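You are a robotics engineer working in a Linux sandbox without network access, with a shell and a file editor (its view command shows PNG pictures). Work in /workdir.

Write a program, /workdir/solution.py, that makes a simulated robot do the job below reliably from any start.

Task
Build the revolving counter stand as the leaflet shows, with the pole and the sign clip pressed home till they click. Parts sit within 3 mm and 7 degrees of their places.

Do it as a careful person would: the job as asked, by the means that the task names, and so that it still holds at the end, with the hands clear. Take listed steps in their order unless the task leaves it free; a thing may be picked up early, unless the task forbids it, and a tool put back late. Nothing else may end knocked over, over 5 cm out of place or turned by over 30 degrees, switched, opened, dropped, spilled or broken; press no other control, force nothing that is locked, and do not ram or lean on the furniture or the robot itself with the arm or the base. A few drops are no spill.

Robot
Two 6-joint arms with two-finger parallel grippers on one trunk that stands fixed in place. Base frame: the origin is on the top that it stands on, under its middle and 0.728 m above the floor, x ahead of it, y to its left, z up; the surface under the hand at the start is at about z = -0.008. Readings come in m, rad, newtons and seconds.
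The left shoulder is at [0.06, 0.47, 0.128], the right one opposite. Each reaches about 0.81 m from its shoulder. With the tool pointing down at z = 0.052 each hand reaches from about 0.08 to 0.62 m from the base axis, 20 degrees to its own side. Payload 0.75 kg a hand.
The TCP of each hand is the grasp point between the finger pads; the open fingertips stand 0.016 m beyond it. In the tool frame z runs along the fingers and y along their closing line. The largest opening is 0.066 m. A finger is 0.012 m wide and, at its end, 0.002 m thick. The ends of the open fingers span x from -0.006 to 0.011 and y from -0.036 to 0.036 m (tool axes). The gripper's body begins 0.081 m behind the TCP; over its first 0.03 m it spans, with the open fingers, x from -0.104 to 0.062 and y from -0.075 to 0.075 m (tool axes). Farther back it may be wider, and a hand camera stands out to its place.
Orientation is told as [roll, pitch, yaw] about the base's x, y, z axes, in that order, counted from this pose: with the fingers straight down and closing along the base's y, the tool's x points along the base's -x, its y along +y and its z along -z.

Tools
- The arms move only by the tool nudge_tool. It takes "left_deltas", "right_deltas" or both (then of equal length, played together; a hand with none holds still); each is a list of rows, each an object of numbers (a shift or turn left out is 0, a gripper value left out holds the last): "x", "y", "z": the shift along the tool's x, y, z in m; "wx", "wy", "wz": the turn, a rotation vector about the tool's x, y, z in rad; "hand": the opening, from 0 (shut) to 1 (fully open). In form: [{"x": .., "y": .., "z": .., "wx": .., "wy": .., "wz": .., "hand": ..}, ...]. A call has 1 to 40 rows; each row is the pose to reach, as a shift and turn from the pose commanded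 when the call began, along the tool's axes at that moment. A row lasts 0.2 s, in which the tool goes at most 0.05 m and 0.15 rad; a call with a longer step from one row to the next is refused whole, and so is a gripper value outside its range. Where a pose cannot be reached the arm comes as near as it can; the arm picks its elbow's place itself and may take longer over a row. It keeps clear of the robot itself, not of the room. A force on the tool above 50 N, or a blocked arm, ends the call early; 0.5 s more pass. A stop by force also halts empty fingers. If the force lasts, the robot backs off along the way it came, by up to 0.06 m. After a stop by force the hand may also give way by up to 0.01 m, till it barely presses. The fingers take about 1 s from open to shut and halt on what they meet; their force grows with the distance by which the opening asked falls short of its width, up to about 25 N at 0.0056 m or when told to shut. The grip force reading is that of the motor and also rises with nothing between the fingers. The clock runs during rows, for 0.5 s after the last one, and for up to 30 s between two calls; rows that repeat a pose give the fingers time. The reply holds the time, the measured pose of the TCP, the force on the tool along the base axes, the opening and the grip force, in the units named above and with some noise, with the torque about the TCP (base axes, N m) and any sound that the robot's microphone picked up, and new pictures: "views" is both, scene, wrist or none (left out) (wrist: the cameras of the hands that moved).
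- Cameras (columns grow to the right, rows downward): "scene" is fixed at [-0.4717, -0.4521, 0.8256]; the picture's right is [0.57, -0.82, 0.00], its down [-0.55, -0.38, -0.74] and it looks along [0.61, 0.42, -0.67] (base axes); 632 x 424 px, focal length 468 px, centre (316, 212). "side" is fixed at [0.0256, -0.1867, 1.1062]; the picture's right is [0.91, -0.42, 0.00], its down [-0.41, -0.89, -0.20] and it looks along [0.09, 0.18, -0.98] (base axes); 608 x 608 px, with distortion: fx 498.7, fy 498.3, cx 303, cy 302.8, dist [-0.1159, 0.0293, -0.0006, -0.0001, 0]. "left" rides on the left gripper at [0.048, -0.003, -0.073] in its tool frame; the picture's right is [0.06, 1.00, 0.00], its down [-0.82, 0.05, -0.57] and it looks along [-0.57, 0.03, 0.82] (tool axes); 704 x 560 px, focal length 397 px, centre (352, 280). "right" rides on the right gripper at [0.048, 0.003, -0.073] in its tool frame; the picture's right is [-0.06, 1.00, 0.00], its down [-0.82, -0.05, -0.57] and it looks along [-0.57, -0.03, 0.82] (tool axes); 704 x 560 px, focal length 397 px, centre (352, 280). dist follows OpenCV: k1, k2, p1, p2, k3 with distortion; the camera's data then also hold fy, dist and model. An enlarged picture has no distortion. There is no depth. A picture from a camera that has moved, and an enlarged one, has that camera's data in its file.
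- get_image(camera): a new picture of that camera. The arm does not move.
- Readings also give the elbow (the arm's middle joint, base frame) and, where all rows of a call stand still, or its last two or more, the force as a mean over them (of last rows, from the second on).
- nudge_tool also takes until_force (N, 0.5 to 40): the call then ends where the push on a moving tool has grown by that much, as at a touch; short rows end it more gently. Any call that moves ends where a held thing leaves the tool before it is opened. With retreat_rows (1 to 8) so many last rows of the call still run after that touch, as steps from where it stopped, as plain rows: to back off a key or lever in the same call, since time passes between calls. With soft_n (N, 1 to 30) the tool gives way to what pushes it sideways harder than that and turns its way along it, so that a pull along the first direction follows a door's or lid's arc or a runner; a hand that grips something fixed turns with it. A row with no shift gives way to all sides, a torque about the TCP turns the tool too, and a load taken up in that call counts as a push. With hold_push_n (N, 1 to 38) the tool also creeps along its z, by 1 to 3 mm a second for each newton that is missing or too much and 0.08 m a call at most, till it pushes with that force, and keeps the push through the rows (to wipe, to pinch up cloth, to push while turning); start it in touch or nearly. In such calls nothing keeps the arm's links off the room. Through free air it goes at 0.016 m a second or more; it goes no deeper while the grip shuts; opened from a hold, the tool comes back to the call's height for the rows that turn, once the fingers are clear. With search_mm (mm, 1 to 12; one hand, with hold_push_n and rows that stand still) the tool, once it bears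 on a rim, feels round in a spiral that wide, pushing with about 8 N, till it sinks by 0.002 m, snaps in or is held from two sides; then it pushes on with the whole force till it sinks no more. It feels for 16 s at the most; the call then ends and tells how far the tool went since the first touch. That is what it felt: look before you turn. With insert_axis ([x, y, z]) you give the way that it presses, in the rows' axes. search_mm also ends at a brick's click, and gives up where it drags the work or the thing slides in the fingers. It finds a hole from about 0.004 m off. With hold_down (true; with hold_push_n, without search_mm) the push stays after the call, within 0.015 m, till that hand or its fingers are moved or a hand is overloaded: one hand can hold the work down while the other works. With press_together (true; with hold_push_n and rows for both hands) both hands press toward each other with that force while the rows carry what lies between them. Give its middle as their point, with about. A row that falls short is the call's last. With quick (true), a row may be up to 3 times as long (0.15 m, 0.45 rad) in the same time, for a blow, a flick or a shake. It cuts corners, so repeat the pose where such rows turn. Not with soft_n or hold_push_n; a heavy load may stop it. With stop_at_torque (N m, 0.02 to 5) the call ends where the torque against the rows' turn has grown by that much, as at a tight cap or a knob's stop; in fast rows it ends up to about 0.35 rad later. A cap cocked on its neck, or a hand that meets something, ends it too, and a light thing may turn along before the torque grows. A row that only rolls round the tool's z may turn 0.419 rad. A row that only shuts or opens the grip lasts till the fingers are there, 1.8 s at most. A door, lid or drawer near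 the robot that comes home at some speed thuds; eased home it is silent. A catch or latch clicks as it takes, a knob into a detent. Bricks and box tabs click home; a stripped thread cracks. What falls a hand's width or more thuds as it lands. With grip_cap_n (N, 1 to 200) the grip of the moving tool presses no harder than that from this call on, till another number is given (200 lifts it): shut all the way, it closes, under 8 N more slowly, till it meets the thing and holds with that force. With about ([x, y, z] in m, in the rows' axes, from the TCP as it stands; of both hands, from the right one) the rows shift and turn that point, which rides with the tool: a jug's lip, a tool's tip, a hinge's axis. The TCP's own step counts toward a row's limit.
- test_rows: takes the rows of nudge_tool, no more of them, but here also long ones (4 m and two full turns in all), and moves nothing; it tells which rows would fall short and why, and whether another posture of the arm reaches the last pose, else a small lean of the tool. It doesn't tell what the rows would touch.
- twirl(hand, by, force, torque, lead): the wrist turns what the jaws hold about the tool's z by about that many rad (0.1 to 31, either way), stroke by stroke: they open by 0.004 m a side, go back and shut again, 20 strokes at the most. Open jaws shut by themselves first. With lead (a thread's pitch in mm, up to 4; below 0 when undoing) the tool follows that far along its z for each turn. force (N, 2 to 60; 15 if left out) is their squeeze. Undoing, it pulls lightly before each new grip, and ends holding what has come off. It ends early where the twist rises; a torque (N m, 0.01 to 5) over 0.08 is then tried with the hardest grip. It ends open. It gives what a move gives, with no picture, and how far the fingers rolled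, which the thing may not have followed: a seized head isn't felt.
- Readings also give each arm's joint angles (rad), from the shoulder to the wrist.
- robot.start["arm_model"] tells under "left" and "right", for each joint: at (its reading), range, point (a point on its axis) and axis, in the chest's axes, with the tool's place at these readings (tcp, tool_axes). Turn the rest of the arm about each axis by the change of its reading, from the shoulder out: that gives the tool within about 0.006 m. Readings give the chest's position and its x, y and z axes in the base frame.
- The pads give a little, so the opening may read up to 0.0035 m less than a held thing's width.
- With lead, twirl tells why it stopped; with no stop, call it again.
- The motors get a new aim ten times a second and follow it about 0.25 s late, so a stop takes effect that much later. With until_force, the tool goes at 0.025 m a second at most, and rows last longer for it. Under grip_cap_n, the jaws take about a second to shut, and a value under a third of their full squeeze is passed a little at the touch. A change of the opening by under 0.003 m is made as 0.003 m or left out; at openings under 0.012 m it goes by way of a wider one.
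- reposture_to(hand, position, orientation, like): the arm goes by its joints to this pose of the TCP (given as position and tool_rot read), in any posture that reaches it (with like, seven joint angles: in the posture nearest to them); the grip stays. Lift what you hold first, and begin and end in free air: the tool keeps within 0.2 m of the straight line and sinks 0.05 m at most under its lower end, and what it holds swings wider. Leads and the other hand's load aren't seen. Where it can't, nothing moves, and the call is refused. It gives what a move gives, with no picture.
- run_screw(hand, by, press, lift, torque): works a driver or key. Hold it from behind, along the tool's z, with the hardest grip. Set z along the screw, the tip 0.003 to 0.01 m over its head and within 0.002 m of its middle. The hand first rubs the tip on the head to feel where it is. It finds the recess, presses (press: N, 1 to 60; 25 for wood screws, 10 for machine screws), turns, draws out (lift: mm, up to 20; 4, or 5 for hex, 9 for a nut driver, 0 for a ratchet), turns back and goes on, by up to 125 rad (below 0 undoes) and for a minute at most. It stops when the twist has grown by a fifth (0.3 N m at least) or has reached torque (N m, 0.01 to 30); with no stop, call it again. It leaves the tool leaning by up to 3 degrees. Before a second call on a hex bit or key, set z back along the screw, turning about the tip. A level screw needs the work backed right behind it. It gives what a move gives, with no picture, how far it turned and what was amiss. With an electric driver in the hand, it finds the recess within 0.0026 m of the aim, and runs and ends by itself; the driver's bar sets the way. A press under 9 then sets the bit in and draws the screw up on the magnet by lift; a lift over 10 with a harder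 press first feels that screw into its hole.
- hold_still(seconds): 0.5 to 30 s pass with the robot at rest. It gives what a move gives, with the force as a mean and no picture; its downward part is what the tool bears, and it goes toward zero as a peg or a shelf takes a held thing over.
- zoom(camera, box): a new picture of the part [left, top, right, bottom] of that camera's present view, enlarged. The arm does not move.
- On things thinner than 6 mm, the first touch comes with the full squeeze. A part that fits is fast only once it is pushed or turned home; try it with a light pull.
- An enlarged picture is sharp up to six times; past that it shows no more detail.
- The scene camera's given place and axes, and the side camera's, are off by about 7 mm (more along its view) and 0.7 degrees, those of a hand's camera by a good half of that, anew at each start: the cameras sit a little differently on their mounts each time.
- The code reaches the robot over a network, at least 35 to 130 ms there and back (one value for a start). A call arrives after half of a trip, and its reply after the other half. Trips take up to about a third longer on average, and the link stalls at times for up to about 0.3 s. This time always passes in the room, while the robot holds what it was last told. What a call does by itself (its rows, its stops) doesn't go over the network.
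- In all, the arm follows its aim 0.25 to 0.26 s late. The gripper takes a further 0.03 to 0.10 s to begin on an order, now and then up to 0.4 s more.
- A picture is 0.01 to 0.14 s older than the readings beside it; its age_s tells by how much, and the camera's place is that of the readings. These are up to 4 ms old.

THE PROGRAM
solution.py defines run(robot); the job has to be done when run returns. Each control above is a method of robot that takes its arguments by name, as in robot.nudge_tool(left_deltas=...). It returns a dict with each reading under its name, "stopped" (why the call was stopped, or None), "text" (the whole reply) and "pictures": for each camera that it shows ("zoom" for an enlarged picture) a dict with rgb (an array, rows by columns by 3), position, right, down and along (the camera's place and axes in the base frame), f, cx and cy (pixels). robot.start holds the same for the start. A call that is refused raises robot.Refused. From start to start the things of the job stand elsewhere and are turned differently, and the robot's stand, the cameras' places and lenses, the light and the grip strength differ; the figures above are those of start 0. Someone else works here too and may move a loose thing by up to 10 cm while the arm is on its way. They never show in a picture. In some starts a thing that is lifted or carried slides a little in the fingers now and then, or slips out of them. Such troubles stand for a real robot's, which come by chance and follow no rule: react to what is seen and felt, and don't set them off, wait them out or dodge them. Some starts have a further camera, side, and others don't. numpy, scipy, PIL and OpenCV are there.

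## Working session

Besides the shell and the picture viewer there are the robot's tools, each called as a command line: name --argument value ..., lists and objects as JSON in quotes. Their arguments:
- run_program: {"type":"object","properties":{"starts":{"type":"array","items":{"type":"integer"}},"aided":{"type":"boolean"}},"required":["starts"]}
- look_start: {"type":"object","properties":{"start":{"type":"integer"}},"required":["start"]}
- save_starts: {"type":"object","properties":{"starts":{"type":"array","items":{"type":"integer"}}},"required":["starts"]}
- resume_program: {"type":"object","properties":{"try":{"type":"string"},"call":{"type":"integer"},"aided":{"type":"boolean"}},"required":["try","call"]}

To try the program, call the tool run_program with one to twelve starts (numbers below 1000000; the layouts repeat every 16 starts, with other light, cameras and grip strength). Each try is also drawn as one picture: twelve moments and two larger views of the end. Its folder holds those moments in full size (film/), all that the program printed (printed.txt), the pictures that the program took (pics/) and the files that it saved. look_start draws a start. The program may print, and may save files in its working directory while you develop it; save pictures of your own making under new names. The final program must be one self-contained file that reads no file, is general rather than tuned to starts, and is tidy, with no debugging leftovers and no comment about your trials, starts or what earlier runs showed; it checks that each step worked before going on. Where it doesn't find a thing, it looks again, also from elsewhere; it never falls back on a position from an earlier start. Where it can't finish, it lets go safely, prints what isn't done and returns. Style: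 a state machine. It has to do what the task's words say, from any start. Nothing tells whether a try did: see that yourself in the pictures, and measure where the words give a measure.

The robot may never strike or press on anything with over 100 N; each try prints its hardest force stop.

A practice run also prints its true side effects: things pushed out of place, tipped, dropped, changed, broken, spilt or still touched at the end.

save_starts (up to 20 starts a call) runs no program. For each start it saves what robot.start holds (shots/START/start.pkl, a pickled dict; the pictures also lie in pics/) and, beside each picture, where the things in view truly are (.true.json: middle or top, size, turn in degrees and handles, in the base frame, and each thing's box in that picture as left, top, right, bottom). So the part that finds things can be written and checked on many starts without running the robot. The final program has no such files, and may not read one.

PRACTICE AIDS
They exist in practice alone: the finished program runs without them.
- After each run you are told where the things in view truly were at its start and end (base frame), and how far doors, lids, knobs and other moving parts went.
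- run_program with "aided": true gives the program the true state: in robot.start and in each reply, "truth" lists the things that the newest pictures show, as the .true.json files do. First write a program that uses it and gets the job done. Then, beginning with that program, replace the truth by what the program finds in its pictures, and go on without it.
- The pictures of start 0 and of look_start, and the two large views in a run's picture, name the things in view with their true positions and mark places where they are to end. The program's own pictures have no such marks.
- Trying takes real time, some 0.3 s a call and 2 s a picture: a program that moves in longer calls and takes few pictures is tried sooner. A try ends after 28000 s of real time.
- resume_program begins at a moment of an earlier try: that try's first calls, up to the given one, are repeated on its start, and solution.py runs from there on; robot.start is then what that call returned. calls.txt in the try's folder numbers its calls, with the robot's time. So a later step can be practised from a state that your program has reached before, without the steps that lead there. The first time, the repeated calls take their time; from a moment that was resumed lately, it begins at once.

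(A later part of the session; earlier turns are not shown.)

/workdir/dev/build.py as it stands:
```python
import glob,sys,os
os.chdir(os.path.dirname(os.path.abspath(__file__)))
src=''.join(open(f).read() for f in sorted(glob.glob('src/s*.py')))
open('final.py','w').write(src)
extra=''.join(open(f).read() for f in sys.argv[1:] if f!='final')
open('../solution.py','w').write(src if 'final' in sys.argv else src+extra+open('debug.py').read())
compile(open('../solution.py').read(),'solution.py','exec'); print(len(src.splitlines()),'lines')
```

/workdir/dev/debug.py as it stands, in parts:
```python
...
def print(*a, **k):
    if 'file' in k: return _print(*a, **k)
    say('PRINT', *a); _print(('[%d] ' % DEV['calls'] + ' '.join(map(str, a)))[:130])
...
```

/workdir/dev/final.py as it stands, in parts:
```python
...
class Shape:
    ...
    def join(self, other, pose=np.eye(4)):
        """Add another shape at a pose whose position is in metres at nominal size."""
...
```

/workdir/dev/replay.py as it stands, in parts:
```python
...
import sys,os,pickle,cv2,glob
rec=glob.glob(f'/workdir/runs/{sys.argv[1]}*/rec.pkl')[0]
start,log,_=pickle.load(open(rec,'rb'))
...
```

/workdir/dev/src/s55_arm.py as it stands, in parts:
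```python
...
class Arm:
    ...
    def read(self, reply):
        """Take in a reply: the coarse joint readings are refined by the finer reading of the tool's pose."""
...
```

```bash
        return [thing for thing in things if self.sight(camera, view, thing, **options)]

'''+s[b:]
s=s.replace("UNSEEN_HEIGHT = 0.285","""ARM_BASE = (((-0.05, 0, -0.13), (0.16, 0.105, 0.004), 0.002), ((-0.04, 0, -0.105), (0.08, 0.04, 0.012), 0.028),
            ((0, 0, -0.104), (0.035, 0.035, 0.02), 0.072), ((0, 0, -0.02), (0, 0, 0), 0.048))
UNSEEN_HEIGHT = 0.285""")
a=s.index("    # finding what is not known"); h,t=s[:a],s[a:]
for x,y in [("def patches(self, arm, view)","def patches(self, camera, view)"),
("rays, camera = view.ray(pixels).reshape(-1, 3), arm.camera.pose","rays, eye = view.ray(pixels).reshape(-1, 3), camera.pose"),
("rays *= np.minimum((self.table.pose[2, 3] - camera[2, 3]) / np.minimum(rays @ camera[2, :3], -1e-6), 2)[:, None]\n        spots = apply(camera, rays)","rays *= np.minimum((self.table.pose[2, 3] - eye[2, 3]) / np.minimum(rays @ eye[2, :3], -1e-6), 2)[:, None]\n        spots = apply(eye, rays)"),
("moved_solids(finger_shape(arm.opening).screens, inv(arm.camera.local))","self.hands(camera)"),
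("def guesses(self, arm, view, kind, rests, pixels)","def guesses(self, eye, view, kind, pixels)"),
("camera, scale, ranked = arm.camera.pose, self.belief.scale, []\n        ray = camera[:3, :3]","scale, ranked = self.belief.scale, []\n        ray = eye[:3, :3]"),
("for lie, wobble in rests:","for lie, wobble in RESTS[kind]:"),
("(mark[2] - camera[2, 3])","(mark[2] - eye[2, 3])"),("shifted(pose, camera[:3, 3] + ray","shifted(pose, eye[:3, 3] + ray"),
("inv(camera) @ pose, scale)","inv(eye) @ pose, scale)"),("moved = camera[:3, :3]","moved = eye[:3, :3]"),
("def detect(self, arm, view, maps, kind, rests)","def detect(self, camera, view, maps, kind)"),
("Look for things of a kind that rest in one of the given ways;","Look for things of a kind that rest on the table;"),
("camera, found = arm.camera.pose, []","eye, found = camera.pose, []"),
("self.guesses(arm, view, kind, rests, np","self.guesses(eye, view, kind, np"),
("guess = inv(camera) @ pose","guess = inv(eye) @ pose"),("(3, 3, 6)), camera[:3, :3].T)","(3, 3, 6)), eye[:3, :3].T)"),
("self.screens(arm, guess, kind)","self.screens(camera, guess, kind)"),
]:
    assert x in t,x
    t=t.replace(x,y)
a=t.index("    def crowded"); b=t.index("    def place_leaflet")
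t=t[:a]+'''    def crowded(self, pose, kind):
        offsets = [apply(thing.pose, thing.kind.mark) - apply(pose, kind.mark) for thing in self.known()]
        return any(np.linalg.norm(offset * [1, 1, 0.4]) < 0.028 for offset in offsets)

    def admit(self, camera, kind, fit, attachment):
        """Take a find for a thing that was lost, or else for a new one."""
        thing = next((each for each in self.things if each.kind is kind and each.lost), None)
        if not thing:
            thing = Node(self.belief, kind, *attachment)
            self.things.append(thing)
        thing.attach(*attachment)
        thing.lost = self.belief.surprise(thing, camera, fit) > 4.5
        if not thing.lost:
            self.learn(camera, thing, fit)

    def take_stock(self, camera, counts):
        """Sight all that is known in a wide picture, and add what is still missing of the counts per kind."""
        view = camera.picture()
        for thing in sorted(self.known(), key=lambda each: -each.kind.size):
            if thing.parent is self.table and np.linalg.norm(gap(thing.pose, camera.pose)[:3]) < 0.58:
                self.sight(camera, view, thing, (0.5,), 0.6)
        maps = self.patches(camera, view)
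        for kind, count in counts.items():
            for fit, pose, wobble in self.detect(camera, view, maps, kind) if len(self.of(kind)) < count else []:
                if len(self.of(kind)) < count and not self.crowded(pose, kind):
                    self.admit(camera, kind, fit, self.resting(pose, kind, wobble))
        if self.of(BLOCK) and not any(thing.kind is POLE for thing in self.things):
            self.things.append(Node(self.belief, POLE, self.of(BLOCK)[0], upright(EZ * 5 * MM),
                                    spread((1, 1, 3), (0.7, 0.7, 0)), spread(0.5, (0.3, 0.3, 0))))
        if not self.leaflet:
            clear, _, bare, paints = maps
            self.paper.append((view, inv(camera.pose), clear * (paints[..., PLAIN] - bare)))

'''+t[b:]
open('src/s65_scene.py','w').write(h+t)
E
cat > src/s70_job.py <<'E'


# ---------------------------------------------------------------- the job

COUNTS = {FOOT: 1, BLOCK: 1, RING: 1, HUB: 1, HOOK: 4, CLIP: 1, CARD: 1}
STEPS = (POLE, RING, HUB, HOOK, HOOK, HOOK, HOOK, CLIP, CARD)
OVERVIEWS = ((0.21, 75, 0, -14), (0.27, 80, 0, 0), (0.29, 55, -55, 0), (0.30, 60, 85, 0), (0.33, 75, 0, 16))
FURTHER_VIEWS = ((0.23, 95, 0, -24), (0.23, 45, 0, -24), (0.34, 90, -40, -8), (0.36, 62, 0, -14), (0.26, 30, 40, -5),
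                 (0.36, 75, 60, -10), (0.40, 72, -70, 0))
ROUGH = gauge(np.eye(3), 1.2, 1.5)
PATIENCE = 10


class Job:
    """The state machine: each state is a method that does one thing, checks it and returns the next state."""

    def __init__(self, robot):
        self.link = Link(robot)
        self.scene, self.random = Scene(self.link), np.random.default_rng(2)
        self.fitted, self.views, self.tried, self.setbacks, self.searches = [], [], [], 0, 0
        self.arm = self.part = self.method = self.grip = self.base = self.seat = None
        self.origin = self.clear = self.offset = None

    def run(self):
        state = self.rise
        while state:
            try:
                state = state()
            except (Setback, np.linalg.LinAlgError) as setback:
                print("Setback:", setback)
                self.setbacks += 1
                state = (self.recover if self.setbacks < PATIENCE else
                         self.give_up if self.setbacks < PATIENCE + 3 else None)
        undone = [kind.name for kind in STEPS[len(self.fitted):]]
        print("Not fitted: " + ", ".join(undone) if undone else "The stand is built.")

    @property
    def scale(self):
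        return self.scene.belief.scale

    # moving about

    def go(self, arm, posture, opening=None):
        space = self.scene.space(arm, max(arm.opening, opening or 0))
        arm.travel(space.route(arm.posture, posture, self.random), opening)

    def overview(self, arm, radius, bearing, swing, tilt):
        """A posture high over the table; the angles count in degrees toward the robot's middle."""
        inward = -np.sign(arm.chain.shoulder[1]) * DEG
        position = arm.chain.shoulder * [1, 1, 0] + radius * flat(bearing * inward) + EZ * (UNSEEN_HEIGHT + 0.055)
        return arm.reach(frame(tool_axes((bearing + swing) * inward, tilt * DEG), position))

    def park(self, arm):
        posture = self.overview(arm, 0.2, 50, 0, 0)
        if np.abs(posture - arm.posture).max() > 0.15:
            self.go(arm, posture, None if arm.held else FULL_OPENING)

    def hovering(self, tool):
        """Where the hand looks from before it goes to a grip, and where it withdraws to."""
        return shifted(tool, -tool[:3, 2] * self.method.hover + EZ * 0.012)

    def opening(self):
        return min(self.method.width * self.scale + 2 * self.method.gap, FULL_OPENING)

    # planning

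    def awkwardness(self, arm, space, poses):
        """A cost of going through tool poses; endless where one is out of reach or too near to something."""
        postures = [arm.chain.solve(pose) for pose in poses]
        if any(posture is None for posture in postures):
            return np.inf
        slack, clearance = min(map(arm.chain.slack, postures)), space.clearance(postures).min()
        if slack < 0.02 or clearance < 0:
            return np.inf
        return 0.3 * (postures[0][3] ** 2 + postures[0][5] ** 2) + 0.05 / slack + 0.01 / (clearance + 0.003)

    def choose_grip(self, arm):
        """The cost of the least awkward grip, and its tool pose in the part's frame."""
        part, method = self.part, self.method
        skip = part.lineage() + (self.fitted if part.parent is self.base else [])
        space, options = self.scene.space(arm, self.opening(), skip, 0.015), []
        for rank, tilt in enumerate(method.tilts):
            for turn in symmetries(part.kind):
                grip = method.grip(self.scale, turn, tilt)
                tool = part.pose @ grip
                failures = sum(np.allclose(grip[:3, :3], other[:3, :3], atol=0.3) for other in self.tried)
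                options.append((rank + 0.7 * failures + self.awkwardness(arm, space, [tool, self.hovering(tool)]), grip))
        return min(options, key=lambda option: option[0])

    def facing(self, arm):
        """The heading from the stand to an arm."""
        return heading(arm.chain.shoulder - self.base.pose[:3, 3])

    def hooks(self):
        return [thing for thing in self.fitted if thing.kind is HOOK]

    def free_pockets(self):
        taken = [heading(hook.local[:3, 0]) for hook in self.hooks()]
        return [turn for turn in symmetries(HUB) if all(abs(wrap(turn - other)) > 0.7 for other in taken)]

    def hub_turn(self):
        """The least turn of the hub that makes a free pocket face the arm; forward where that is as good."""
        yaw = heading(self.base.pose[:3, 0])
        return min((wrap(self.facing(self.arm) - yaw - turn) for turn in self.free_pockets()),
                   key=lambda angle: abs(angle - 0.5))

    def choose_seat(self):
        """The part's pose on its base that suits the way it is held; hub and clip are lined up for what follows."""
        scene, arm, kind, base = self.scene, self.arm, self.part.kind, self.base.pose
        yaw = heading(base[:3, 0])
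        if kind is HOOK:
            turns = self.free_pockets()
        elif kind is HUB:
            turns = symmetries(kind) + self.facing(scene.arms[1]) - yaw
        elif kind is CLIP:
            turns = symmetries(HUB) + heading(scene.of(HUB)[0].pose[:3, 0]) - yaw
        else:
            turns = symmetries(kind)
        space, options = scene.space(arm, self.opening(), self.base.lineage() + self.fitted), []
        for turn in turns:
            seat = upright((0, 0, 0), turn) @ upright(self.method.seat * self.scale)
            tool = base @ seat @ inv(self.part.local)
            options.append((self.awkwardness(arm, space, [tool, shifted(tool, EZ * (self.travel() + 0.03))]), seat))
        cost, seat = min(options, key=lambda option: option[0])
        if cost == np.inf:
            raise Setback(f"the place of the {kind.name} is out of reach")
        return seat

    # the held part and its seat

    def tip(self):
        """Where the part's leading point is."""
        return apply(self.part.pose, self.method.tip * self.scale)

    def travel(self):
        return self.method.travel * self.scale

    def mouth(self):
        """Where the part's leading point enters its base."""
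        return apply(self.base.pose @ self.seat, self.method.tip * self.scale + EZ * self.travel())

    def height(self):
        """How high the part's leading point stands over its place."""
        return (self.tip() - self.mouth()) @ self.base.pose[:3, 2] + self.travel()

    def aim(self, height):
        """The tool pose that holds the part so high over its seat, the part's tip on the tool, and the tolerances."""
        seat = self.base.pose @ self.seat
        return (seat @ upright(self.offset + EZ * height) @ inv(self.part.local),
                apply(self.part.local, self.method.tip * self.scale),
                gauge(seat[:3, :3], self.method.shift, self.method.turn))

    def pivot(self):
        """The point between the fingers about which a held part can turn."""
        return FINGERTIP - EZ * self.method.bite

    def hold(self):
        """Take the part to ride with the tool, squared and centred by the fingers."""
        arm, part, pivot = self.arm, self.part, self.pivot()
        local = inv(arm.pose) @ part.pose
        normal = local[:3, :3] @ self.grip[:3, 1]
        if part.kind.period == 0:
            normal = unit(EY - local[:3, 2] * local[1, 2])
        local = frame(turn_onto(normal, EY), pivot) @ shifted(local, -pivot)
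        local[1, 3] -= apply(local, apply(self.grip, pivot))[1]
        lever, free = local[:3, 3] - pivot, np.diag([1, 0, 1, 0, 1, 0])
        doubt = free @ carried_spread(self.scene.belief.doubt(part, arm), -lever) @ free
        part.attach(arm, local, carried_spread(doubt + spread((0.7, 0.2, 0.7), (0.4, 0.6, 0.5)), lever),
                    carried_spread(spread((1, 0.1, 1), (0.3, 2, 0.3)), lever))
        arm.held = part

    def in_hand(self):
        """Whether the part is still held; finds out how it has slid and turned between the fingers."""
        arm, part, pivot = self.arm, self.part, self.pivot()
        if arm.opening < 0.5 * self.method.width - 0.003:
            return False
        down = -arm.pose[2, :3] * [1, 0, 1]
        slides, turns = (range(-8, 72, 8), [0]) if part.kind is POLE else ((0, 7, -7, 14), (0, 12, -12, 24, -24, 36))
        poses = [frame(rot(EY * turn * DEG), pivot + down * slide * MM) @ shifted(part.local, -pivot)
                 for slide in slides for turn in turns if slide or turn]
        return bool(self.scene.look(arm.camera, [part], elsewhere=poses))

    def mind_part(self):
        if not self.in_hand():
            raise Setback(f"the {self.part.kind.name} is not seen in the hand")

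    def watch(self):
        """Look at the held part and at its base in one picture."""
        scene, part, base = self.scene, self.part, self.base
        part.loosen(0.1)
        for node in base.lineage():
            node.loosen(0.15)
        seen = scene.look(self.arm.camera, [base, part], self.mouth(), 0.095 if base.kind is FOOT else 0.05)
        if base not in seen and not scene.look(self.arm.camera, [base], stirs=(1, 3, 8)):
            base.lineage()[-1].lost = True
            raise Setback(f"the {base.kind.name} is not where it was")
        if part not in seen:
            self.mind_part()
        if part.kind is CARD:
            self.watch_card()

    def watch_card(self):
        """The hand sees the card edge-on; the fixed camera shows how it stands along the slot."""
        scene = self.scene
        scene.look(scene.onlooker, scene.of(HUB) + [self.base, self.part], self.mouth(), 0.1, stirs=(0, 1), least=0.6)

    def descend(self, height):
        """Lower the part in small steps that press lightly at most; tells whether it got down to the height."""
        stalls = 0
        while self.height() > height and stalls < 2:
            before = self.height()
            self.arm.nudge(*self.aim(before - 0.004), free=False)
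            stalls = stalls + 1 if before - self.height() < 0.0012 else 0
        return self.height() <= height

    def look_at_part(self):
        """Look at the part from near by, before it is gripped."""
        part = self.part
        if part not in self.scene.look(self.arm.camera, part.lineage()[::-1]):
            part.lost = True
            raise Setback(f"the {part.kind.name} is not where it was")

    # the states: looking over the table

    def rise(self):
        for arm in self.scene.arms:
            arm.synchronise()
            raised = arm.posture
            while arm.chain.pose(raised)[2, 3] < UNSEEN_HEIGHT + 0.055:
                raised[1] -= 0.02
            arm.travel([raised])
        self.views = [(arm, view) for arm in self.scene.arms[::-1] for view in OVERVIEWS]
        return self.scan

    def scan(self):
        scene = self.scene
        arm, view = self.views.pop(0)
        self.park(scene.other(arm))
        self.go(arm, self.overview(arm, *view), FULL_OPENING)
        scene.take_stock(arm.camera, COUNTS)
        if scene.leaflet and not self.missing():
            self.views = []
        return self.choose

    def missing(self):
        """The kind of thing that the next step needs and that is not found, if any."""
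        kind = STEPS[len(self.fitted)]
        if not self.scene.of(FOOT):
            return FOOT
        return None if any(thing not in self.fitted for thing in self.scene.of(kind)) else kind

    def find(self):
        scene, kind = self.scene, self.missing()
        self.searches += 1
        if self.searches > PATIENCE:
            print(f"The {kind.name} is not to be found.")
            return self.give_up
        arms = scene.arms[::-1] if kind in RIGHT_HANDED else scene.arms
        self.views = [(arm, view) for views in (OVERVIEWS, FURTHER_VIEWS) for arm in arms if not arm.held
                      for view in views]
        return self.scan

    def choose(self):
        scene = self.scene
        if len(self.fitted) == len(STEPS):
            return self.finish
        if self.views:
            return self.scan
        if not scene.leaflet:
            scene.place_leaflet()
        if self.missing():
            return self.find
        if self.arm and self.arm.held:
            self.park(scene.other(self.arm))
            return self.carry
        kind = STEPS[len(self.fitted)]
        self.method, self.base = METHODS[kind], scene.of(METHODS[kind].base)[0]
        self.part = max((thing for thing in scene.of(kind) if thing not in self.fitted),
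                        key=lambda each: (each.parent is self.base, each.pose[1, 3]))
        for self.arm in scene.arms[::-1] if kind in RIGHT_HANDED else scene.arms:
            self.park(scene.other(self.arm))
            cost, self.grip = self.choose_grip(self.arm)
            if cost < np.inf:
                askew = kind is HOOK and self.hooks() and abs(self.hub_turn()) > 30 * DEG
                return self.turn_hub if askew and self.part.parent is not self.base else self.approach
        raise Setback(f"the {kind.name} is out of reach")

    # the states: fitting one part

    def turn_hub(self):
        """Push a fitted hook round with the shut fingers, till a free pocket faces the arm."""
        scene, arm, hub = self.scene, self.arm, self.base
        angle, facing, radius = self.hub_turn(), self.facing(arm), 0.075 * self.scale
        hook = min(self.hooks(), key=lambda each: abs(wrap(heading(each.pose[:3, 0]) + angle / 3 - facing)))
        behind = np.sign(angle) / radius

        def pusher(bearing, lift=0.0):
            axes = tool_axes(facing + np.pi, 20 * DEG)
            tip = hub.pose[:3, 3] + radius * flat(bearing) + EZ * (HUB_HEIGHT * MM * self.scale + lift)
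            return frame(axes, tip - axes @ FINGERTIP)

        self.go(arm, arm.reach(pusher(heading(hook.pose[:3, 0]) - 0.024 * behind, 0.045)), 0.0)
        scene.look(arm.camera, [hub] + self.hooks())
        start, angle = heading(hook.pose[:3, 0]), self.hub_turn()
        arm.glide(pusher(start - 0.024 * behind))
        bearings = np.linspace(start - 0.024 * behind, start + angle - 0.009 * behind, 3 + int(abs(angle) / 0.11))
        arm.follow([arm.reach(pusher(bearing)) for bearing in bearings[1:]])
        arm.follow([arm.reach(pusher(bearings[-1] - 0.008 * behind, lift)) for lift in (0.004, 0.025, 0.045)])
        hub.local = stepped(hub.local, np.r_[0, 0, 0, EZ * angle])
        hub.loosen(2)
        view = arm.camera.picture()
        turns = [stepped(hub.local, np.r_[0, 0, 0, EZ * turn * DEG]) for turn in (20, -20, 40, -40)]
        if not (scene.sight(arm.camera, view, hub, elsewhere=turns) and scene.sight(arm.camera, view, hook)):
            raise Setback("the hub has not turned as it should")
        return self.choose

    def approach(self):
        self.tried.append(self.grip)
        self.go(self.arm, self.arm.reach(self.hovering(self.part.pose @ self.grip)), self.opening())
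        self.look_at_part()
        return self.grasp

    def grasp(self):
        arm, part = self.arm, self.part
        tool = part.pose @ self.grip
        arm.glide(shifted(tool, -tool[:3, 2] * 0.018))
        self.look_at_part()
        tool = part.pose @ self.grip
        arm.glide(tool, 0.007)
        arm.settle(tool, FINGERTIP, ROUGH, 5)
        arm.fingers(0.0)
        if abs(arm.opening + 0.001 - self.method.width * self.scale) > 0.003:
            raise Setback(f"the fingers missed the {part.kind.name}")
        if part.parent is self.base:
            self.clear = self.mouth()[2] + 0.02
        else:
            self.clear, self.seat = self.tip()[2] + 0.05, None
            self.origin = part.parent, part.local, 4 * part.slack, part.slack
        self.hold()
        self.link.clicked = False
        return self.lift

    def lift(self):
        """Draw the part straight up till it is clear of what it stood in."""
        for _ in range(4):
            rise = self.clear - self.tip()[2]
            if rise < 0.008:
                return self.choose
            self.arm.glide(shifted(self.arm.pose, EZ * rise), 0.008)
            self.mind_part()
        raise Setback(f"the {self.part.kind.name} does not come free")

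    def carry(self):
        arm = self.arm
        self.seat, self.offset = self.choose_seat(), np.zeros(3)
        self.go(arm, arm.reach(self.aim(self.travel() + 0.028)[0]))
        self.clear = self.mouth()[2] + 0.025
        self.mind_part()
        self.watch()
        arm.glide(self.aim(self.travel() + 0.008)[0], 0.007)
        return self.enter

    def enter(self):
        """Put the part's tip into the mouth; where it meets the rim, try a little aside, in a widening spiral."""
        arm, mouth = self.arm, self.travel()
        self.link.clicked = False
        for attempt in range(10):
            self.watch()
            self.offset = self.method.probe * np.sqrt(max(attempt - 1, 0)) * flat(1.6 + 2.4 * attempt + self.setbacks)
            arm.settle(*self.aim(mouth + 0.003))
            if self.descend(mouth - min(0.01, 0.5 * mouth)):
                return self.lower
            arm.nudge(*self.aim(mouth + 0.005))
        raise Setback(f"the {self.part.kind.name} does not go in")

    def lower(self):
        while self.height() > 0.025:
            before = self.height()
            self.arm.glide(self.aim(before - 0.014)[0], 0.005, free=False)
            if before - self.height() < 0.007:
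                break
        self.descend(-0.003)
        if self.link.clicked and self.method.clicks:
            return self.release
        self.mind_part()
        if self.height() > (0.01 if self.method.clicks else 0.004):
            raise Setback(f"the {self.part.kind.name} is stuck on its way")
        return self.press if self.method.clicks else self.release

    def press(self):
        """Press ever harder till the part clicks."""
        for push in (8, 14, 20, 26, 32, 38, 44, 50):
            try:
                self.arm.nudge(*self.aim(self.height() - 0.002), push=push, free=False)
            except Setback as stop:
                print("While pressing,", stop)
            if self.link.clicked:
                return self.release
        raise Setback(f"the {self.part.kind.name} does not click")

    def release(self):
        arm, part = self.arm, self.part
        arm.send([arm.motors + arm.lag(arm.motors, np.zeros(6))])
        arm.fingers(self.opening())
        arm.held = None
        part.attach(self.base, self.seat, self.method.play, self.method.slack)
        for node in self.base.lineage():
            node.loosen(0.5)
        arm.glide(self.hovering(arm.pose))
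        return self.check

    def check(self):
        """See that the part sits in its place; a part that is not is gripped anew by the states that follow."""
        scene, part, name = self.scene, self.part, self.part.kind.name
        higher = [shifted(self.seat, EZ * height) for height in np.arange(0.004, self.travel() + 0.003, 0.004)]
        view = self.arm.camera.picture()
        scene.sight(self.arm.camera, view, self.base)
        seen = (scene.sight(self.arm.camera, view, part, elsewhere=higher)
                or scene.look(scene.onlooker, part.lineage()[::-1], self.mouth(), 0.15, least=0.65).count(part))
        if part.kind is CARD:
            self.watch_card()
        if not (self.method.clicks and self.link.clicked):
            part.lost = not seen
            if not seen:
                raise Setback(f"the {name} is not seen in its place")
            if self.method.clicks:
                raise Setback(f"the {name} has not clicked")
            if np.abs(gap(part.local, self.seat)[:3]).max() > 0.0017 + 0.0003 * self.setbacks:
                raise Setback(f"the {name} does not sit right")
        self.fitted.append(part)
        self.tried, self.setbacks = [], 0
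        return self.choose

    # the states: setbacks and the end

    def recover(self):
        """Find out what has become of the part, and get the hand clear."""
        scene, arm, part = self.scene, self.arm, self.part
        if not arm or self.views:
            return self.choose if self.views or scene.paper else self.rise
        if arm.held:
            if self.method.clicks and self.link.clicked:
                return self.release
            if self.in_hand():
                return self.lift
            if self.seat is not None and np.linalg.norm((self.tip() - self.mouth())[:2]) < 0.012:
                return self.release
            where, arm.held = part.pose[:3, 3], None
            part.attach(*self.origin)
            part.lost = np.linalg.norm((part.pose[:3, 3] - where)[:2]) > 0.03
        if scene.space(arm, arm.opening).clearance(arm.posture) < 0.012 or arm.pose[2, 3] < 0.05:
            arm.fingers(max(arm.opening, self.opening()))
            arm.glide(self.hovering(arm.pose))
        return self.choose

    def give_up(self):
        """Put a held part back where it came from."""
        arm, part = self.arm, self.part
        if arm and arm.held:
            self.lift()
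            (self.base, self.seat, _, _), self.offset = self.origin, np.zeros(3)
            self.go(arm, arm.reach(self.aim(0.045)[0]))
            arm.settle(*self.aim(0.035))
            self.descend(-0.002)
            self.release()
        return self.finish

    def finish(self):
        for arm in self.scene.arms:
            self.park(arm)


def run(robot):
    Job(robot).run()
E
python3 - <<'E'
p='/workdir/dev/src/s68_grips.py'; s=open(p).read()
a=s.index("    shift, turn: how"); b=s.index("    def grip(")
s=s[:a]+'''    shift, turn: how exactly the part has to be lined up over the mouth, in its own axes
    probe: the steps in which the mouth is felt for
    play: how far the part may lie from its seat once it is let go, as a shift and a turn
    """

    def __init__(self, point, bite, azimuth, tilts, width, gap, hover, base, seat, tip, travel, shift, turn, probe,
                 play, clicks=False):
        self.point, self.seat, self.tip, self.probe = np.array([point, seat, tip, (*probe, 0)]) * MM
        self.bite, self.width, self.gap, self.hover, self.travel = np.array([bite, width, gap, hover, travel]) * MM
        self.azimuth, self.tilts = azimuth * DEG, np.array(tilts) * DEG
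        self.base, self.shift, self.turn, self.clicks = base, np.array(shift), np.array(turn), clicks
        self.play = spread(*play)

'''+s[b:]
a=s.index("METHODS = {"); b=s.index("def symmetries")
s=s[:a]+'''METHODS = {
    POLE: Method(point=(0, 0, SHOULDER + 11), bite=6, azimuth=0, tilts=(3,), width=14, gap=14, hover=100,
                 base=FOOT, seat=(0, 0, BOSS_TOP - SPIGOT), tip=(0, 0, 0), travel=SPIGOT,
                 shift=(0.7, 0.7, 2), turn=(0.8, 0.8, 10), probe=(1.8, 1.8),
                 play=((0.3, 0.3, 0.7), (0.3, 0.3, 0)), clicks=True),
    RING: Method(point=(0, 0, 8), bite=4.5, azimuth=0, tilts=(22, 12, 2), width=32, gap=9, hover=45,
                 base=POLE, seat=(0, 0, SHOULDER), tip=(0, 0, 0), travel=POLE_TOP - SHOULDER,
                 shift=(0.8, 0.8, 2), turn=(1, 1, 10), probe=(1.5, 1.5), play=((0.3, 0.3, 1), (0.7, 0.7, 0))),
    HUB: Method(point=(-21.5, 0, 16), bite=6, azimuth=0, tilts=(22, 14, 6), width=20.8, gap=8, hover=50,
                base=POLE, seat=(0, 0, SHOULDER + RING_HEIGHT), tip=(0, 0, 0),
                travel=POLE_TOP - SHOULDER - RING_HEIGHT,
                shift=(0.8, 0.8, 2), turn=(0.7, 0.7, 5), probe=(1.5, 1.5), play=((0.3, 0.3, 1), (0.7, 0.7, 3))),
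    HOOK: Method(point=(0.5, 0, 10), bite=5, azimuth=180, tilts=(32, 24, 40, 16), width=18, gap=7, hover=45,
                 base=HUB, seat=(POCKET, 0, HUB_HEIGHT), tip=(0, 0, -TANG), travel=TANG,
                 shift=(0.5, 0.5, 1.2), turn=(1, 1, 1.2), probe=(0.8, 0.8), play=((0.3, 0.3, 1), (1.5, 1.5, 1))),
    CLIP: Method(point=(0, 0, 28.5), bite=5, azimuth=0, tilts=(40, 32, 24), width=11, gap=9, hover=45,
                 base=POLE, seat=(0, 0, POLE_TOP - CLIP_BORE), tip=(0, 0, 0), travel=CLIP_BORE,
                 shift=(0.8, 0.8, 2), turn=(0.8, 0.8, 2), probe=(1.6, 1.6),
                 play=((0.3, 0.3, 1), (0.7, 0.7, 2)), clicks=True),
    CARD: Method(point=(-40, 0, 35), bite=8, azimuth=0, tilts=(55, 48, 40), width=2.5, gap=12, hover=45,
                 base=CLIP, seat=(0, 0, SLOT_FLOOR), tip=(0, 0, 0), travel=CLIP_TOP - SLOT_FLOOR,
                 shift=(0.6, 0.35, 1.2), turn=(1, 1, 0.6), probe=(0, 0.7), play=((2, 0.3, 1), (2, 0.7, 0.7))),
}
RIGHT_HANDED = (HOOK, CLIP, CARD)


'''+s[b:]
open(p,'w').write(s)
p='/workdir/dev/src/s70_job.py'; s=open(p).read()
s=s.replace("part.attach(self.base, self.seat, self.method.play, self.method.slack)","""spin = spread(0, (0, 0, 3 if part.kind is HUB else 0))
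        part.attach(self.base, self.seat, self.method.play, self.method.play / 9 + spin)""").replace("spin = spread","revolving = spread").replace("/ 9 + spin)","/ 9 + revolving)")
open(p,'w').write(s)
p='/workdir/dev/src/s20_parts.py'; s=open(p).read()
s=s.replace("CLIP_BORE, SLOT_FLOOR, CLIP_TOP, CARD_HEIGHT = 17.0","CLIP_BORE, SLOT_FLOOR, CLIP_TOP, CARD_HEIGHT = 16.0")
open(p,'w').write(s)
p='/workdir/dev/debug.py'; s=open(p).read()
s=s.replace("s = self.surprise(node, camera, fit); before = inv(camera.parent.pose) @ node.pose","s = self.surprise(node, camera, fit); ref = camera.parent or DEV['scene'].table; before = inv(ref.pose) @ node.pose")
s=s.replace("after = inv(camera.parent.pose) @ node.pose","after = inv(ref.pose) @ node.pose").replace("camera.parent.side[0]","camera.name[0]")
s=s.replace("def sight(self, arm, view, thing","def sight(self, cam, view, thing").replace("_sight(self, arm, view","_sight(self, cam, view").replace("arm.side[0], thing","cam.name[0], thing")
s=s.replace("'survey choose turn_hub approach grasp lift carry enter lower press release check finish recover find'","'turn_hub approach grasp lift carry enter lower press release check finish recover find give_up'")
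s=s.replace("""            if r.get('stopped')""","""            if r.get('heard'): say('HEARD', r['heard'])
            if 'out of reach' in r['text']: say('SHORT', [l[:200] for l in r['text'].splitlines() if 'out of reach' in l])
            if r.get('stopped')""").replace("'right', 'chest')","'right', 'chest', 'heard', 'stopped')")
s=s.replace("_run = run\n","""_print = print
def print(*a, **k):
    if 'file' in k: return _print(*a, **k)
    say('PRINT', *a); _print(('[%d] ' % DEV['calls'] + ' '.join(map(str, a)))[:130])
_run = run
""")
open(p,'w').write(s)
E
python3 build.py; N=30 python3 replay.py 017_start1; tail -22 rp/017_start1/log.txt | cut -c1-150
```

```text
1947 lines
[30] EOFError: end of record
  File "/workdir/dev/replay.py", line 12, in call
    if s.i>=min(len(log),int(os.environ.get("N",99999))): raise EOFError('end of record')
                                                          ^^^^^^^^^^^^^^^^^^^^^^^^^^^^^^^
EOFError: end of record

[ 30] PRINT EOFError: end of record
[ 30] scale 0.9690 +- 0.0032 table -8.7
[ 30] left offsets [ 1.2 -0.   0.2 -2.5  0.5 -1.5] flex [0.  0.4 0.  0.1 6.  0. ] learned [ 2.7  3.8 -3.5 -2.   0.2  1.9] [ 0.8 -0.1 -4.5  0.   3.8  1
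[ 30] right offsets [ 0.4  1.8 -1.9  0.2  0.6 -0.7] flex [ 0.   0.8 -0.1  0.3 -2.9  0. ] learned [ 2.7 -0.9  2.   0.   2.3  0.5] [ 0.6 -5.2  2.5  0.  
[ 30] foot         [155.4  86.3  -8.6] yaw -0.0 tilt [0.1 0.1] off [-0.5  0.3 -0.3]
[ 30] hook         [  48.1 -163.1   15.8] yaw 7.4 tilt [2.6 0.4] off [ 0.7  1.2 -0.5]
[ 30] hook         [  65.4 -304.6   15.8] yaw 7.5 tilt [3.6 0.8] off [ 1.1 -0.3 -1.3]
[ 30] hook         [  59.5 -257.2   16. ] yaw 7.5 tilt [3.7 0.4] off [ 1.1  0.1 -1.2]
[ 30] hook         [  54.  -210.2   16.4] yaw 7.7 tilt [3.3 0.1] off [ 1.6  0.3 -0.5]
[ 30] sign clip    [117.6 -88.1  -8.9] yaw 81.8 tilt [0. 0.] off [ 0.6  1.  -0.9]
[ 30] bearing ring [ -4.7 160.8  -8.8] yaw 0.0 tilt [ 0. -0.] off [-0.7 -1.2  0. ]
[ 30] sign card    [ 258.9 -246.    -0.2] yaw 97.3 tilt [-1.   0.2] off [1.3 4.1 2.7]
[ 30] pole's block [205.5 258.3  -8. ] yaw 7.4 tilt [-0.1  0. ] off [-2.7  0.4 -1. ]
[ 30] hub          [ 23.5 294.4  -8.7] yaw 54.8 tilt [0.1 0. ] off [-2.5 -1.6 -0.1]
[ 30] pole         [205.6 258.2  -2.9] yaw 7.4 tilt [ 0.2 -0.2] off [-2.  -0.1 -0.8]
[ 30] leaflet off [ 3.9 -8.4] dyaw 0.4 dwidth -27.1
[ 30] real 11 s, cpu 20 s
```

```bash
cd /workdir/dev; python3 build.py; cat > sm.py <<'E'
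"""sm.py RUN : one-line verdicts from the last truths in the records"""
import sys,glob,pickle,re,numpy as np
for d in sorted(glob.glob(f'/workdir/runs/{sys.argv[1]}*'),key=lambda d:int(d.split('start')[1])):
    try: L=open(d+'/log.txt').read().splitlines()
    except Exception: print(d,'no log'); continue
    P=[re.sub(r'\s+',' ',l).replace('PRINT ','').replace('Setback: ','').replace('[ ','[')[:110] for l in L if 'PRINT' in l or ('HEARD' in l and 'snap' not in l)]
    tries=sum('settle' in l for l in L)
    print(d.split('/')[-1],L[-1][:5],'settles',tries,'|',' ; '.join(P)[:700])
E
```

```text
1947 lines
```

run_program --starts '[1,2,3,4,5,6,7,8]' --aided true

```text
start 1: the program ran to its end; ended at 378 s after 342 calls; force stops 0; side effects: none; picture: runs/019_start1/film.png
truly, at the start (base frame, m): cast stand foot middle [0.156, 0.086, 0.016], turned -98.0 degrees; bearing ring middle [-0.004, 0.162, -0.003], turned -74.0 degrees; hook hub middle [0.026, 0.296, 0.004], turned -36.0 degrees; display hook middle [0.088, -0.159, 0.016], turned 7.0 degrees; display hook middle [0.093, -0.205, 0.016], turned 7.0 degrees; display hook middle [0.099, -0.252, 0.016], turned 7.0 degrees; display hook middle [0.105, -0.299, 0.016], turned 7.0 degrees; sign card middle [0.257, -0.25, 0.029], turned -83.0 degrees; stand pole middle [0.208, 0.258, 0.119], turned -83.0 degrees; sign clip middle [0.117, -0.089, 0.01], turned -99.0 degrees; leaflet middle [0.452, -0.208, 0.125], turned -92.0 degrees; carton of carded spares middle [0.451, 0.58, 0.04], turned -87.0 degrees
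truly, at the end (base frame, m): cast stand foot middle [0.156, 0.086, 0.016], turned -98.0 degrees; bearing ring middle [0.156, 0.087, 0.181], turned -163.0 degrees; hook hub middle [0.156, 0.087, 0.2], turned -13.0 degrees; display hook middle [0.096, 0.101, 0.212], turned 167.0 degrees; display hook middle [0.17, 0.147, 0.212], turned 77.0 degrees; display hook middle [0.217, 0.073, 0.212], turned -13.0 degrees; display hook middle [0.143, 0.026, 0.212], turned -103.0 degrees; sign card middle [0.257, -0.25, 0.029], turned -83.0 degrees; stand pole middle [0.156, 0.086, 0.131], turned -105.0 degrees; sign clip middle [0.116, -0.086, 0.01], turned -98.0 degrees; leaflet middle [0.452, -0.208, 0.125], turned -92.0 degrees
[89] Setback: the bearing ring is stuck on its way
[284] Setback: the hook is stuck on its way
[317] Setback: the place of the sign clip is out of reach
[318] Setback: the place of the sign clip is out of reach
[319] Setback: the place of the sign clip is out of reach
[320] Setback: the place of the sign clip is out of reach
[321] Setback: the place of the sign clip is out of reach
[322] Setback: the place of the sign clip is out of reach
[323] Setback: the place of the sign clip is out of reach
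[324] Setback: the place of the sign clip is out of reach
[325] Setback: the place of the sign clip is out of reach
[326] Setback: the place of the sign clip is out of reach
[342] AttributeError: 'NoneType' object has no attribute 'kind'

start 2: the program ran to its end; ended at 368 s after 292 calls; force stops 0; side effects: none; picture: runs/019_start2/film.png
truly, at the start (base frame, m): cast stand foot middle [0.179, 0.067, 0.018], turned -81.0 degrees; bearing ring middle [0.135, 0.202, -0.001], turned -100.0 degrees; hook hub middle [0.074, 0.293, 0.006], turned -48.0 degrees; display hook middle [0.096, -0.158, 0.019], turned 0.0 degrees; display hook middle [0.096, -0.208, 0.019], turned 0.0 degrees; display hook middle [0.096, -0.257, 0.019], turned 0.0 degrees; display hook middle [0.097, -0.307, 0.019], turned 0.0 degrees; sign card middle [0.251, -0.272, 0.032], turned -90.0 degrees; stand pole middle [0.262, 0.238, 0.127], turned -90.0 degrees; sign clip middle [0.239, -0.094, 0.012], turned -110.0 degrees; leaflet middle [0.41, -0.336, 0.136], turned -84.0 degrees; carton of carded spares middle [0.541, 0.529, 0.04], turned -94.0 degrees
truly, at the end (base frame, m): cast stand foot middle [0.179, 0.067, 0.018], turned -81.0 degrees; bearing ring middle [0.179, 0.068, 0.193], turned 130.0 degrees; hook hub middle [0.179, 0.068, 0.213], turned 72.0 degrees; display hook middle [0.117, 0.087, 0.226], turned 162.0 degrees; display hook middle [0.199, 0.13, 0.226], turned 72.0 degrees; display hook middle [0.242, 0.048, 0.226], turned -18.0 degrees; display hook middle [0.16, 0.005, 0.226], turned -108.0 degrees; sign card middle [0.251, -0.272, 0.032], turned -90.0 degrees; stand pole middle [0.179, 0.067, 0.14], turned -118.0 degrees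; sign clip middle [0.24, -0.092, 0.012], turned -109.0 degrees; leaflet middle [0.41, -0.336, 0.136], turned -84.0 degrees
[268] Setback: the place of the sign clip is out of reach
[269] Setback: the place of the sign clip is out of reach
[270] Setback: the place of the sign clip is out of reach
[271] Setback: the place of the sign clip is out of reach
[272] Setback: the place of the sign clip is out of reach
[273] Setback: the place of the sign clip is out of reach
[274] Setback: the place of the sign clip is out of reach
[275] Setback: the place of the sign clip is out of reach
[276] Setback: the place of the sign clip is out of reach
[277] Setback: the place of the sign clip is out of reach
[292] AttributeError: 'NoneType' object has no attribute 'kind'

start 3: the program ran to its end; ended at 306 s after 225 calls; force stops 0; side effects: none; picture: runs/019_start3/film.png
truly, at the start (base frame, m): cast stand foot middle [0.132, 0.137, 0.015], turned -94.0 degrees; bearing ring middle [0.036, 0.291, -0.004], turned -119.0 degrees; hook hub middle [0.161, 0.297, 0.003], turned -42.0 degrees; display hook middle [0.076, -0.095, 0.016], turned -1.0 degrees; display hook middle [0.076, -0.143, 0.016], turned -1.0 degrees; display hook middle [0.075, -0.191, 0.016], turned -1.0 degrees; display hook middle [0.075, -0.239, 0.016], turned -1.0 degrees; sign card middle [0.232, -0.209, 0.028], turned -91.0 degrees; stand pole middle [0.248, 0.301, 0.121], turned -91.0 degrees; sign clip middle [0.169, -0.058, 0.009], turned -108.0 degrees; leaflet middle [0.426, -0.243, 0.123], turned -108.0 degrees; carton of carded spares middle [0.53, 0.589, 0.056], turned -95.0 degrees
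truly, at the end (base frame, m): cast stand foot middle [0.132, 0.137, 0.015], turned -94.0 degrees; bearing ring middle [0.131, 0.136, 0.185], turned -50.0 degrees; hook hub middle [0.131, 0.136, 0.204], turned -172.0 degrees; display hook middle [0.142, 0.074, 0.218], turned -80.0 degrees; display hook middle [0.076, -0.143, 0.016], turned -1.0 degrees; display hook middle [0.075, -0.191, 0.016], turned -1.0 degrees; display hook middle [0.075, -0.239, 0.016], turned -1.0 degrees; sign card middle [0.232, -0.209, 0.028], turned -91.0 degrees; stand pole middle [0.132, 0.137, 0.134], turned -106.0 degrees; sign clip middle [0.169, -0.058, 0.009], turned -108.0 degrees; leaflet middle [0.426, -0.243, 0.123], turned -108.0 degrees
[105] Setback: the left arm was short of its aim
[179] Setback: a pose is out of the right arm's reach
[184] Setback: a pose is out of the right arm's reach
[189] Setback: a pose is out of the right arm's reach
[194] Setback: a pose is out of the right arm's reach
[199] Setback: a pose is out of the right arm's reach
[204] Setback: a pose is out of the right arm's reach
[209] Setback: a pose is out of the right arm's reach
[214] Setback: a pose is out of the right arm's reach
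[219] Setback: a pose is out of the right arm's reach
[224] Setback: a pose is out of the right arm's reach
[225] Not fitted: hook, hook, hook, sign clip, sign card

start 4: the program ran to its end; ended at 428 s after 328 calls; force stops 0; side effects: none; picture: runs/019_start4/film.png
truly, at the start (base frame, m): cast stand foot middle [0.178, 0.032, 0.022], turned -105.0 degrees; bearing ring middle [0.042, 0.231, 0.002], turned -91.0 degrees; hook hub middle [0.141, 0.338, 0.01], turned -32.0 degrees; display hook middle [0.083, -0.161, 0.023], turned 2.0 degrees; display hook middle [0.085, -0.211, 0.023], turned 2.0 degrees; display hook middle [0.087, -0.261, 0.023], turned 2.0 degrees; display hook middle [0.089, -0.311, 0.023], turned 2.0 degrees; sign card middle [0.242, -0.269, 0.036], turned -88.0 degrees; stand pole middle [0.232, 0.241, 0.131], turned -88.0 degrees; sign clip middle [0.167, -0.138, 0.015], turned -101.0 degrees; leaflet middle [0.458, -0.222, 0.122], turned -75.0 degrees; carton of carded spares middle [0.5, 0.542, 0.045], turned -92.0 degrees
truly, at the end (base frame, m): cast stand foot middle [0.178, 0.032, 0.022], turned -105.0 degrees; bearing ring middle [0.179, 0.032, 0.198], turned 160.0 degrees; hook hub middle [0.179, 0.032, 0.217], turned 70.0 degrees; display hook middle [0.117, 0.054, 0.23], turned 160.0 degrees; display hook middle [0.202, 0.093, 0.231], turned 69.0 degrees; display hook middle [0.241, 0.011, 0.231], turned -18.0 degrees; display hook middle [0.157, -0.03, 0.23], turned -110.0 degrees; sign card middle [0.178, 0.033, 0.316], turned -110.0 degrees; stand pole middle [0.178, 0.032, 0.145], turned -102.0 degrees; sign clip middle [0.178, 0.032, 0.277], turned -110.0 degrees; leaflet middle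 [0.458, -0.222, 0.122], turned -75.0 degrees
[293] Setback: the right arm was short of its aim
[328] The stand is built.

start 5: the program ran to its end; ended at 387 s after 323 calls; force stops 0; side effects: none; picture: runs/019_start5/film.png
truly, at the start (base frame, m): cast stand foot middle [0.193, 0.031, 0.02], turned -128.0 degrees; bearing ring middle [0.123, 0.24, 0.002], turned -73.0 degrees; hook hub middle [0.1, 0.316, 0.009], turned -51.0 degrees; display hook middle [0.077, -0.158, 0.02], turned -5.0 degrees; display hook middle [0.073, -0.202, 0.02], turned -5.0 degrees; display hook middle [0.069, -0.247, 0.02], turned -5.0 degrees; display hook middle [0.065, -0.292, 0.02], turned -5.0 degrees; sign card middle [0.226, -0.279, 0.032], turned -95.0 degrees; stand pole middle [0.283, 0.228, 0.118], turned -95.0 degrees; sign clip middle [0.184, -0.127, 0.014], turned -79.0 degrees; leaflet middle [0.43, -0.136, 0.135], turned -98.0 degrees
truly, at the end (base frame, m): cast stand foot middle [0.193, 0.031, 0.02], turned -128.0 degrees; bearing ring middle [0.193, 0.031, 0.178], turned -169.0 degrees; hook hub middle [0.193, 0.031, 0.196], turned 71.0 degrees; display hook middle [0.137, 0.051, 0.208], turned 161.0 degrees; display hook middle [0.213, 0.087, 0.208], turned 71.0 degrees; display hook middle [0.249, 0.012, 0.208], turned -19.0 degrees; display hook middle [0.173, -0.025, 0.208], turned -109.0 degrees; sign card middle [0.192, 0.031, 0.285], turned 71.0 degrees; stand pole middle [0.193, 0.031, 0.13], turned -118.0 degrees; sign clip middle [0.193, 0.031, 0.25], turned -109.0 degrees; leaflet middle [0.43, -0.136, 0.135], turned -98.0 degrees
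[323] The stand is built.

start 6: the program ran to its end; ended at 291 s after 212 calls; force stops 0; side effects: none; picture: runs/019_start6/film.png
truly, at the start (base frame, m): cast stand foot middle [0.162, 0.101, 0.025], turned -84.0 degrees; bearing ring middle [0.013, 0.176, 0.005], turned -63.0 degrees; hook hub middle [0.199, 0.38, 0.013], turned -41.0 degrees; display hook middle [0.088, -0.142, 0.026], turned 4.0 degrees; display hook middle [0.092, -0.192, 0.026], turned 4.0 degrees; display hook middle [0.096, -0.243, 0.026], turned 4.0 degrees; display hook middle [0.099, -0.293, 0.026], turned 4.0 degrees; sign card middle [0.25, -0.246, 0.039], turned -86.0 degrees; stand pole middle [0.224, 0.264, 0.136], turned -86.0 degrees; sign clip middle [0.187, -0.076, 0.018], turned -83.0 degrees; carton of carded spares middle [0.481, 0.574, 0.105], turned -2.0 degrees; leaflet middle [0.44, -0.165, 0.132], turned -92.0 degrees
truly, at the end (base frame, m): cast stand foot middle [0.162, 0.101, 0.025], turned -84.0 degrees; bearing ring middle [0.162, 0.101, 0.203], turned 52.0 degrees; hook hub middle [0.161, 0.101, 0.223], turned 80.0 degrees; display hook middle [0.227, 0.091, 0.236], turned -7.0 degrees; display hook middle [0.092, -0.192, 0.026], turned 4.0 degrees; display hook middle [0.096, -0.243, 0.026], turned 4.0 degrees; display hook middle [0.099, -0.293, 0.026], turned 4.0 degrees; sign card middle [0.25, -0.246, 0.039], turned -86.0 degrees; stand pole middle [0.162, 0.101, 0.149], turned -108.0 degrees; sign clip middle [0.187, -0.076, 0.018], turned -83.0 degrees; leaflet middle [0.44, -0.165, 0.132], turned -92.0 degrees
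[175] Setback: a pose is out of the right arm's reach
[179] Setback: a pose is out of the right arm's reach
[183] Setback: a pose is out of the right arm's reach
[187] Setback: a pose is out of the right arm's reach
[191] Setback: a pose is out of the right arm's reach
[195] Setback: a pose is out of the right arm's reach
[199] Setback: a pose is out of the right arm's reach
[203] Setback: a pose is out of the right arm's reach
[207] Setback: a pose is out of the right arm's reach
[211] Setback: a pose is out of the right arm's reach
[212] Not fitted: hook, hook, hook, sign clip, sign card

start 7: the program ran to its end; ended at 482 s after 326 calls; force stops 0; side effects: none; picture: runs/019_start7/film.png
truly, at the start (base frame, m): cast stand foot middle [0.185, 0.078, 0.016], turned -101.0 degrees; bearing ring middle [-0.024, 0.156, -0.003], turned -61.0 degrees; hook hub middle [0.116, 0.281, 0.004], turned -68.0 degrees; display hook middle [0.061, -0.156, 0.016], turned -4.0 degrees; display hook middle [0.058, -0.202, 0.016], turned -4.0 degrees; display hook middle [0.055, -0.247, 0.016], turned -4.0 degrees; display hook middle [0.052, -0.293, 0.016], turned -4.0 degrees; sign card middle [0.212, -0.275, 0.028], turned -94.0 degrees; stand pole middle [0.257, 0.233, 0.116], turned -94.0 degrees; sign clip middle [0.334, -0.038, 0.009], turned -104.0 degrees; leaflet middle [0.409, -0.305, 0.118], turned -76.0 degrees
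truly, at the end (base frame, m): cast stand foot middle [0.184, 0.077, 0.016], turned -100.0 degrees; bearing ring middle [0.184, 0.078, 0.176], turned -140.0 degrees; hook hub middle [0.184, 0.078, 0.194], turned -109.0 degrees; display hook middle [0.127, 0.097, 0.206], turned 161.0 degrees; display hook middle [0.204, 0.135, 0.206], turned 71.0 degrees; display hook middle [0.241, 0.058, 0.206], turned -19.0 degrees; display hook middle [0.164, 0.021, 0.206], turned -109.0 degrees; sign card middle [0.212, -0.275, 0.028], turned -94.0 degrees; stand pole middle [0.184, 0.077, 0.128], turned -127.0 degrees; sign clip middle [0.334, -0.038, 0.009], turned -104.0 degrees; leaflet middle [0.409, -0.305, 0.118], turned -76.0 degrees
[116] Setback: the hub is stuck on its way
[271] Setback: the sign clip is not where it was
[277] Setback: the sign clip is not where it was
[283] Setback: the sign clip is not where it was
[289] Setback: the sign clip is not where it was
[295] Setback: the sign clip is not where it was
[301] Setback: the sign clip is not where it was
[307] Setback: the sign clip is not where it was
[313] Setback: the sign clip is not where it was
[319] Setback: the sign clip is not where it was
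[325] Setback: the sign clip is not where it was
[326] Not fitted: sign clip, sign card

start 8: the program ran to its end; ended at 385 s after 333 calls; force stops 0; side effects: none; picture: runs/019_start8/film.png
truly, at the start (base frame, m): cast stand foot middle [0.181, 0.032, 0.025], turned -77.0 degrees; bearing ring middle [0.091, 0.199, 0.005], turned -94.0 degrees; hook hub middle [-0.007, 0.277, 0.012], turned -28.0 degrees; display hook middle [0.116, -0.152, 0.025], turned 6.0 degrees; display hook middle [0.121, -0.202, 0.025], turned 6.0 degrees; display hook middle [0.126, -0.252, 0.025], turned 6.0 degrees; display hook middle [0.131, -0.302, 0.025], turned 6.0 degrees; sign card middle [0.281, -0.251, 0.038], turned -84.0 degrees; stand pole middle [0.24, 0.258, 0.135], turned -84.0 degrees; sign clip middle [0.224, -0.152, 0.018], turned -97.0 degrees; leaflet middle [0.471, -0.282, 0.136], turned -79.0 degrees
truly, at the end (base frame, m): cast stand foot middle [0.18, 0.032, 0.025], turned -78.0 degrees; bearing ring middle [0.18, 0.032, 0.202], turned 166.0 degrees; hook hub middle [0.181, 0.032, 0.222], turned 162.0 degrees; display hook middle [0.117, 0.053, 0.236], turned 162.0 degrees; display hook middle [0.201, 0.096, 0.236], turned 72.0 degrees; display hook middle [0.244, 0.013, 0.236], turned -18.0 degrees; display hook middle [0.16, -0.031, 0.236], turned -108.0 degrees; sign card middle [0.176, 0.024, 0.322], turned -107.0 degrees; stand pole middle [0.18, 0.032, 0.149], turned -108.0 degrees; sign clip middle [0.18, 0.032, 0.283], turned -107.0 degrees; leaflet middle [0.471, -0.282, 0.136], turned -79.0 degrees
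[333] The stand is built.
```

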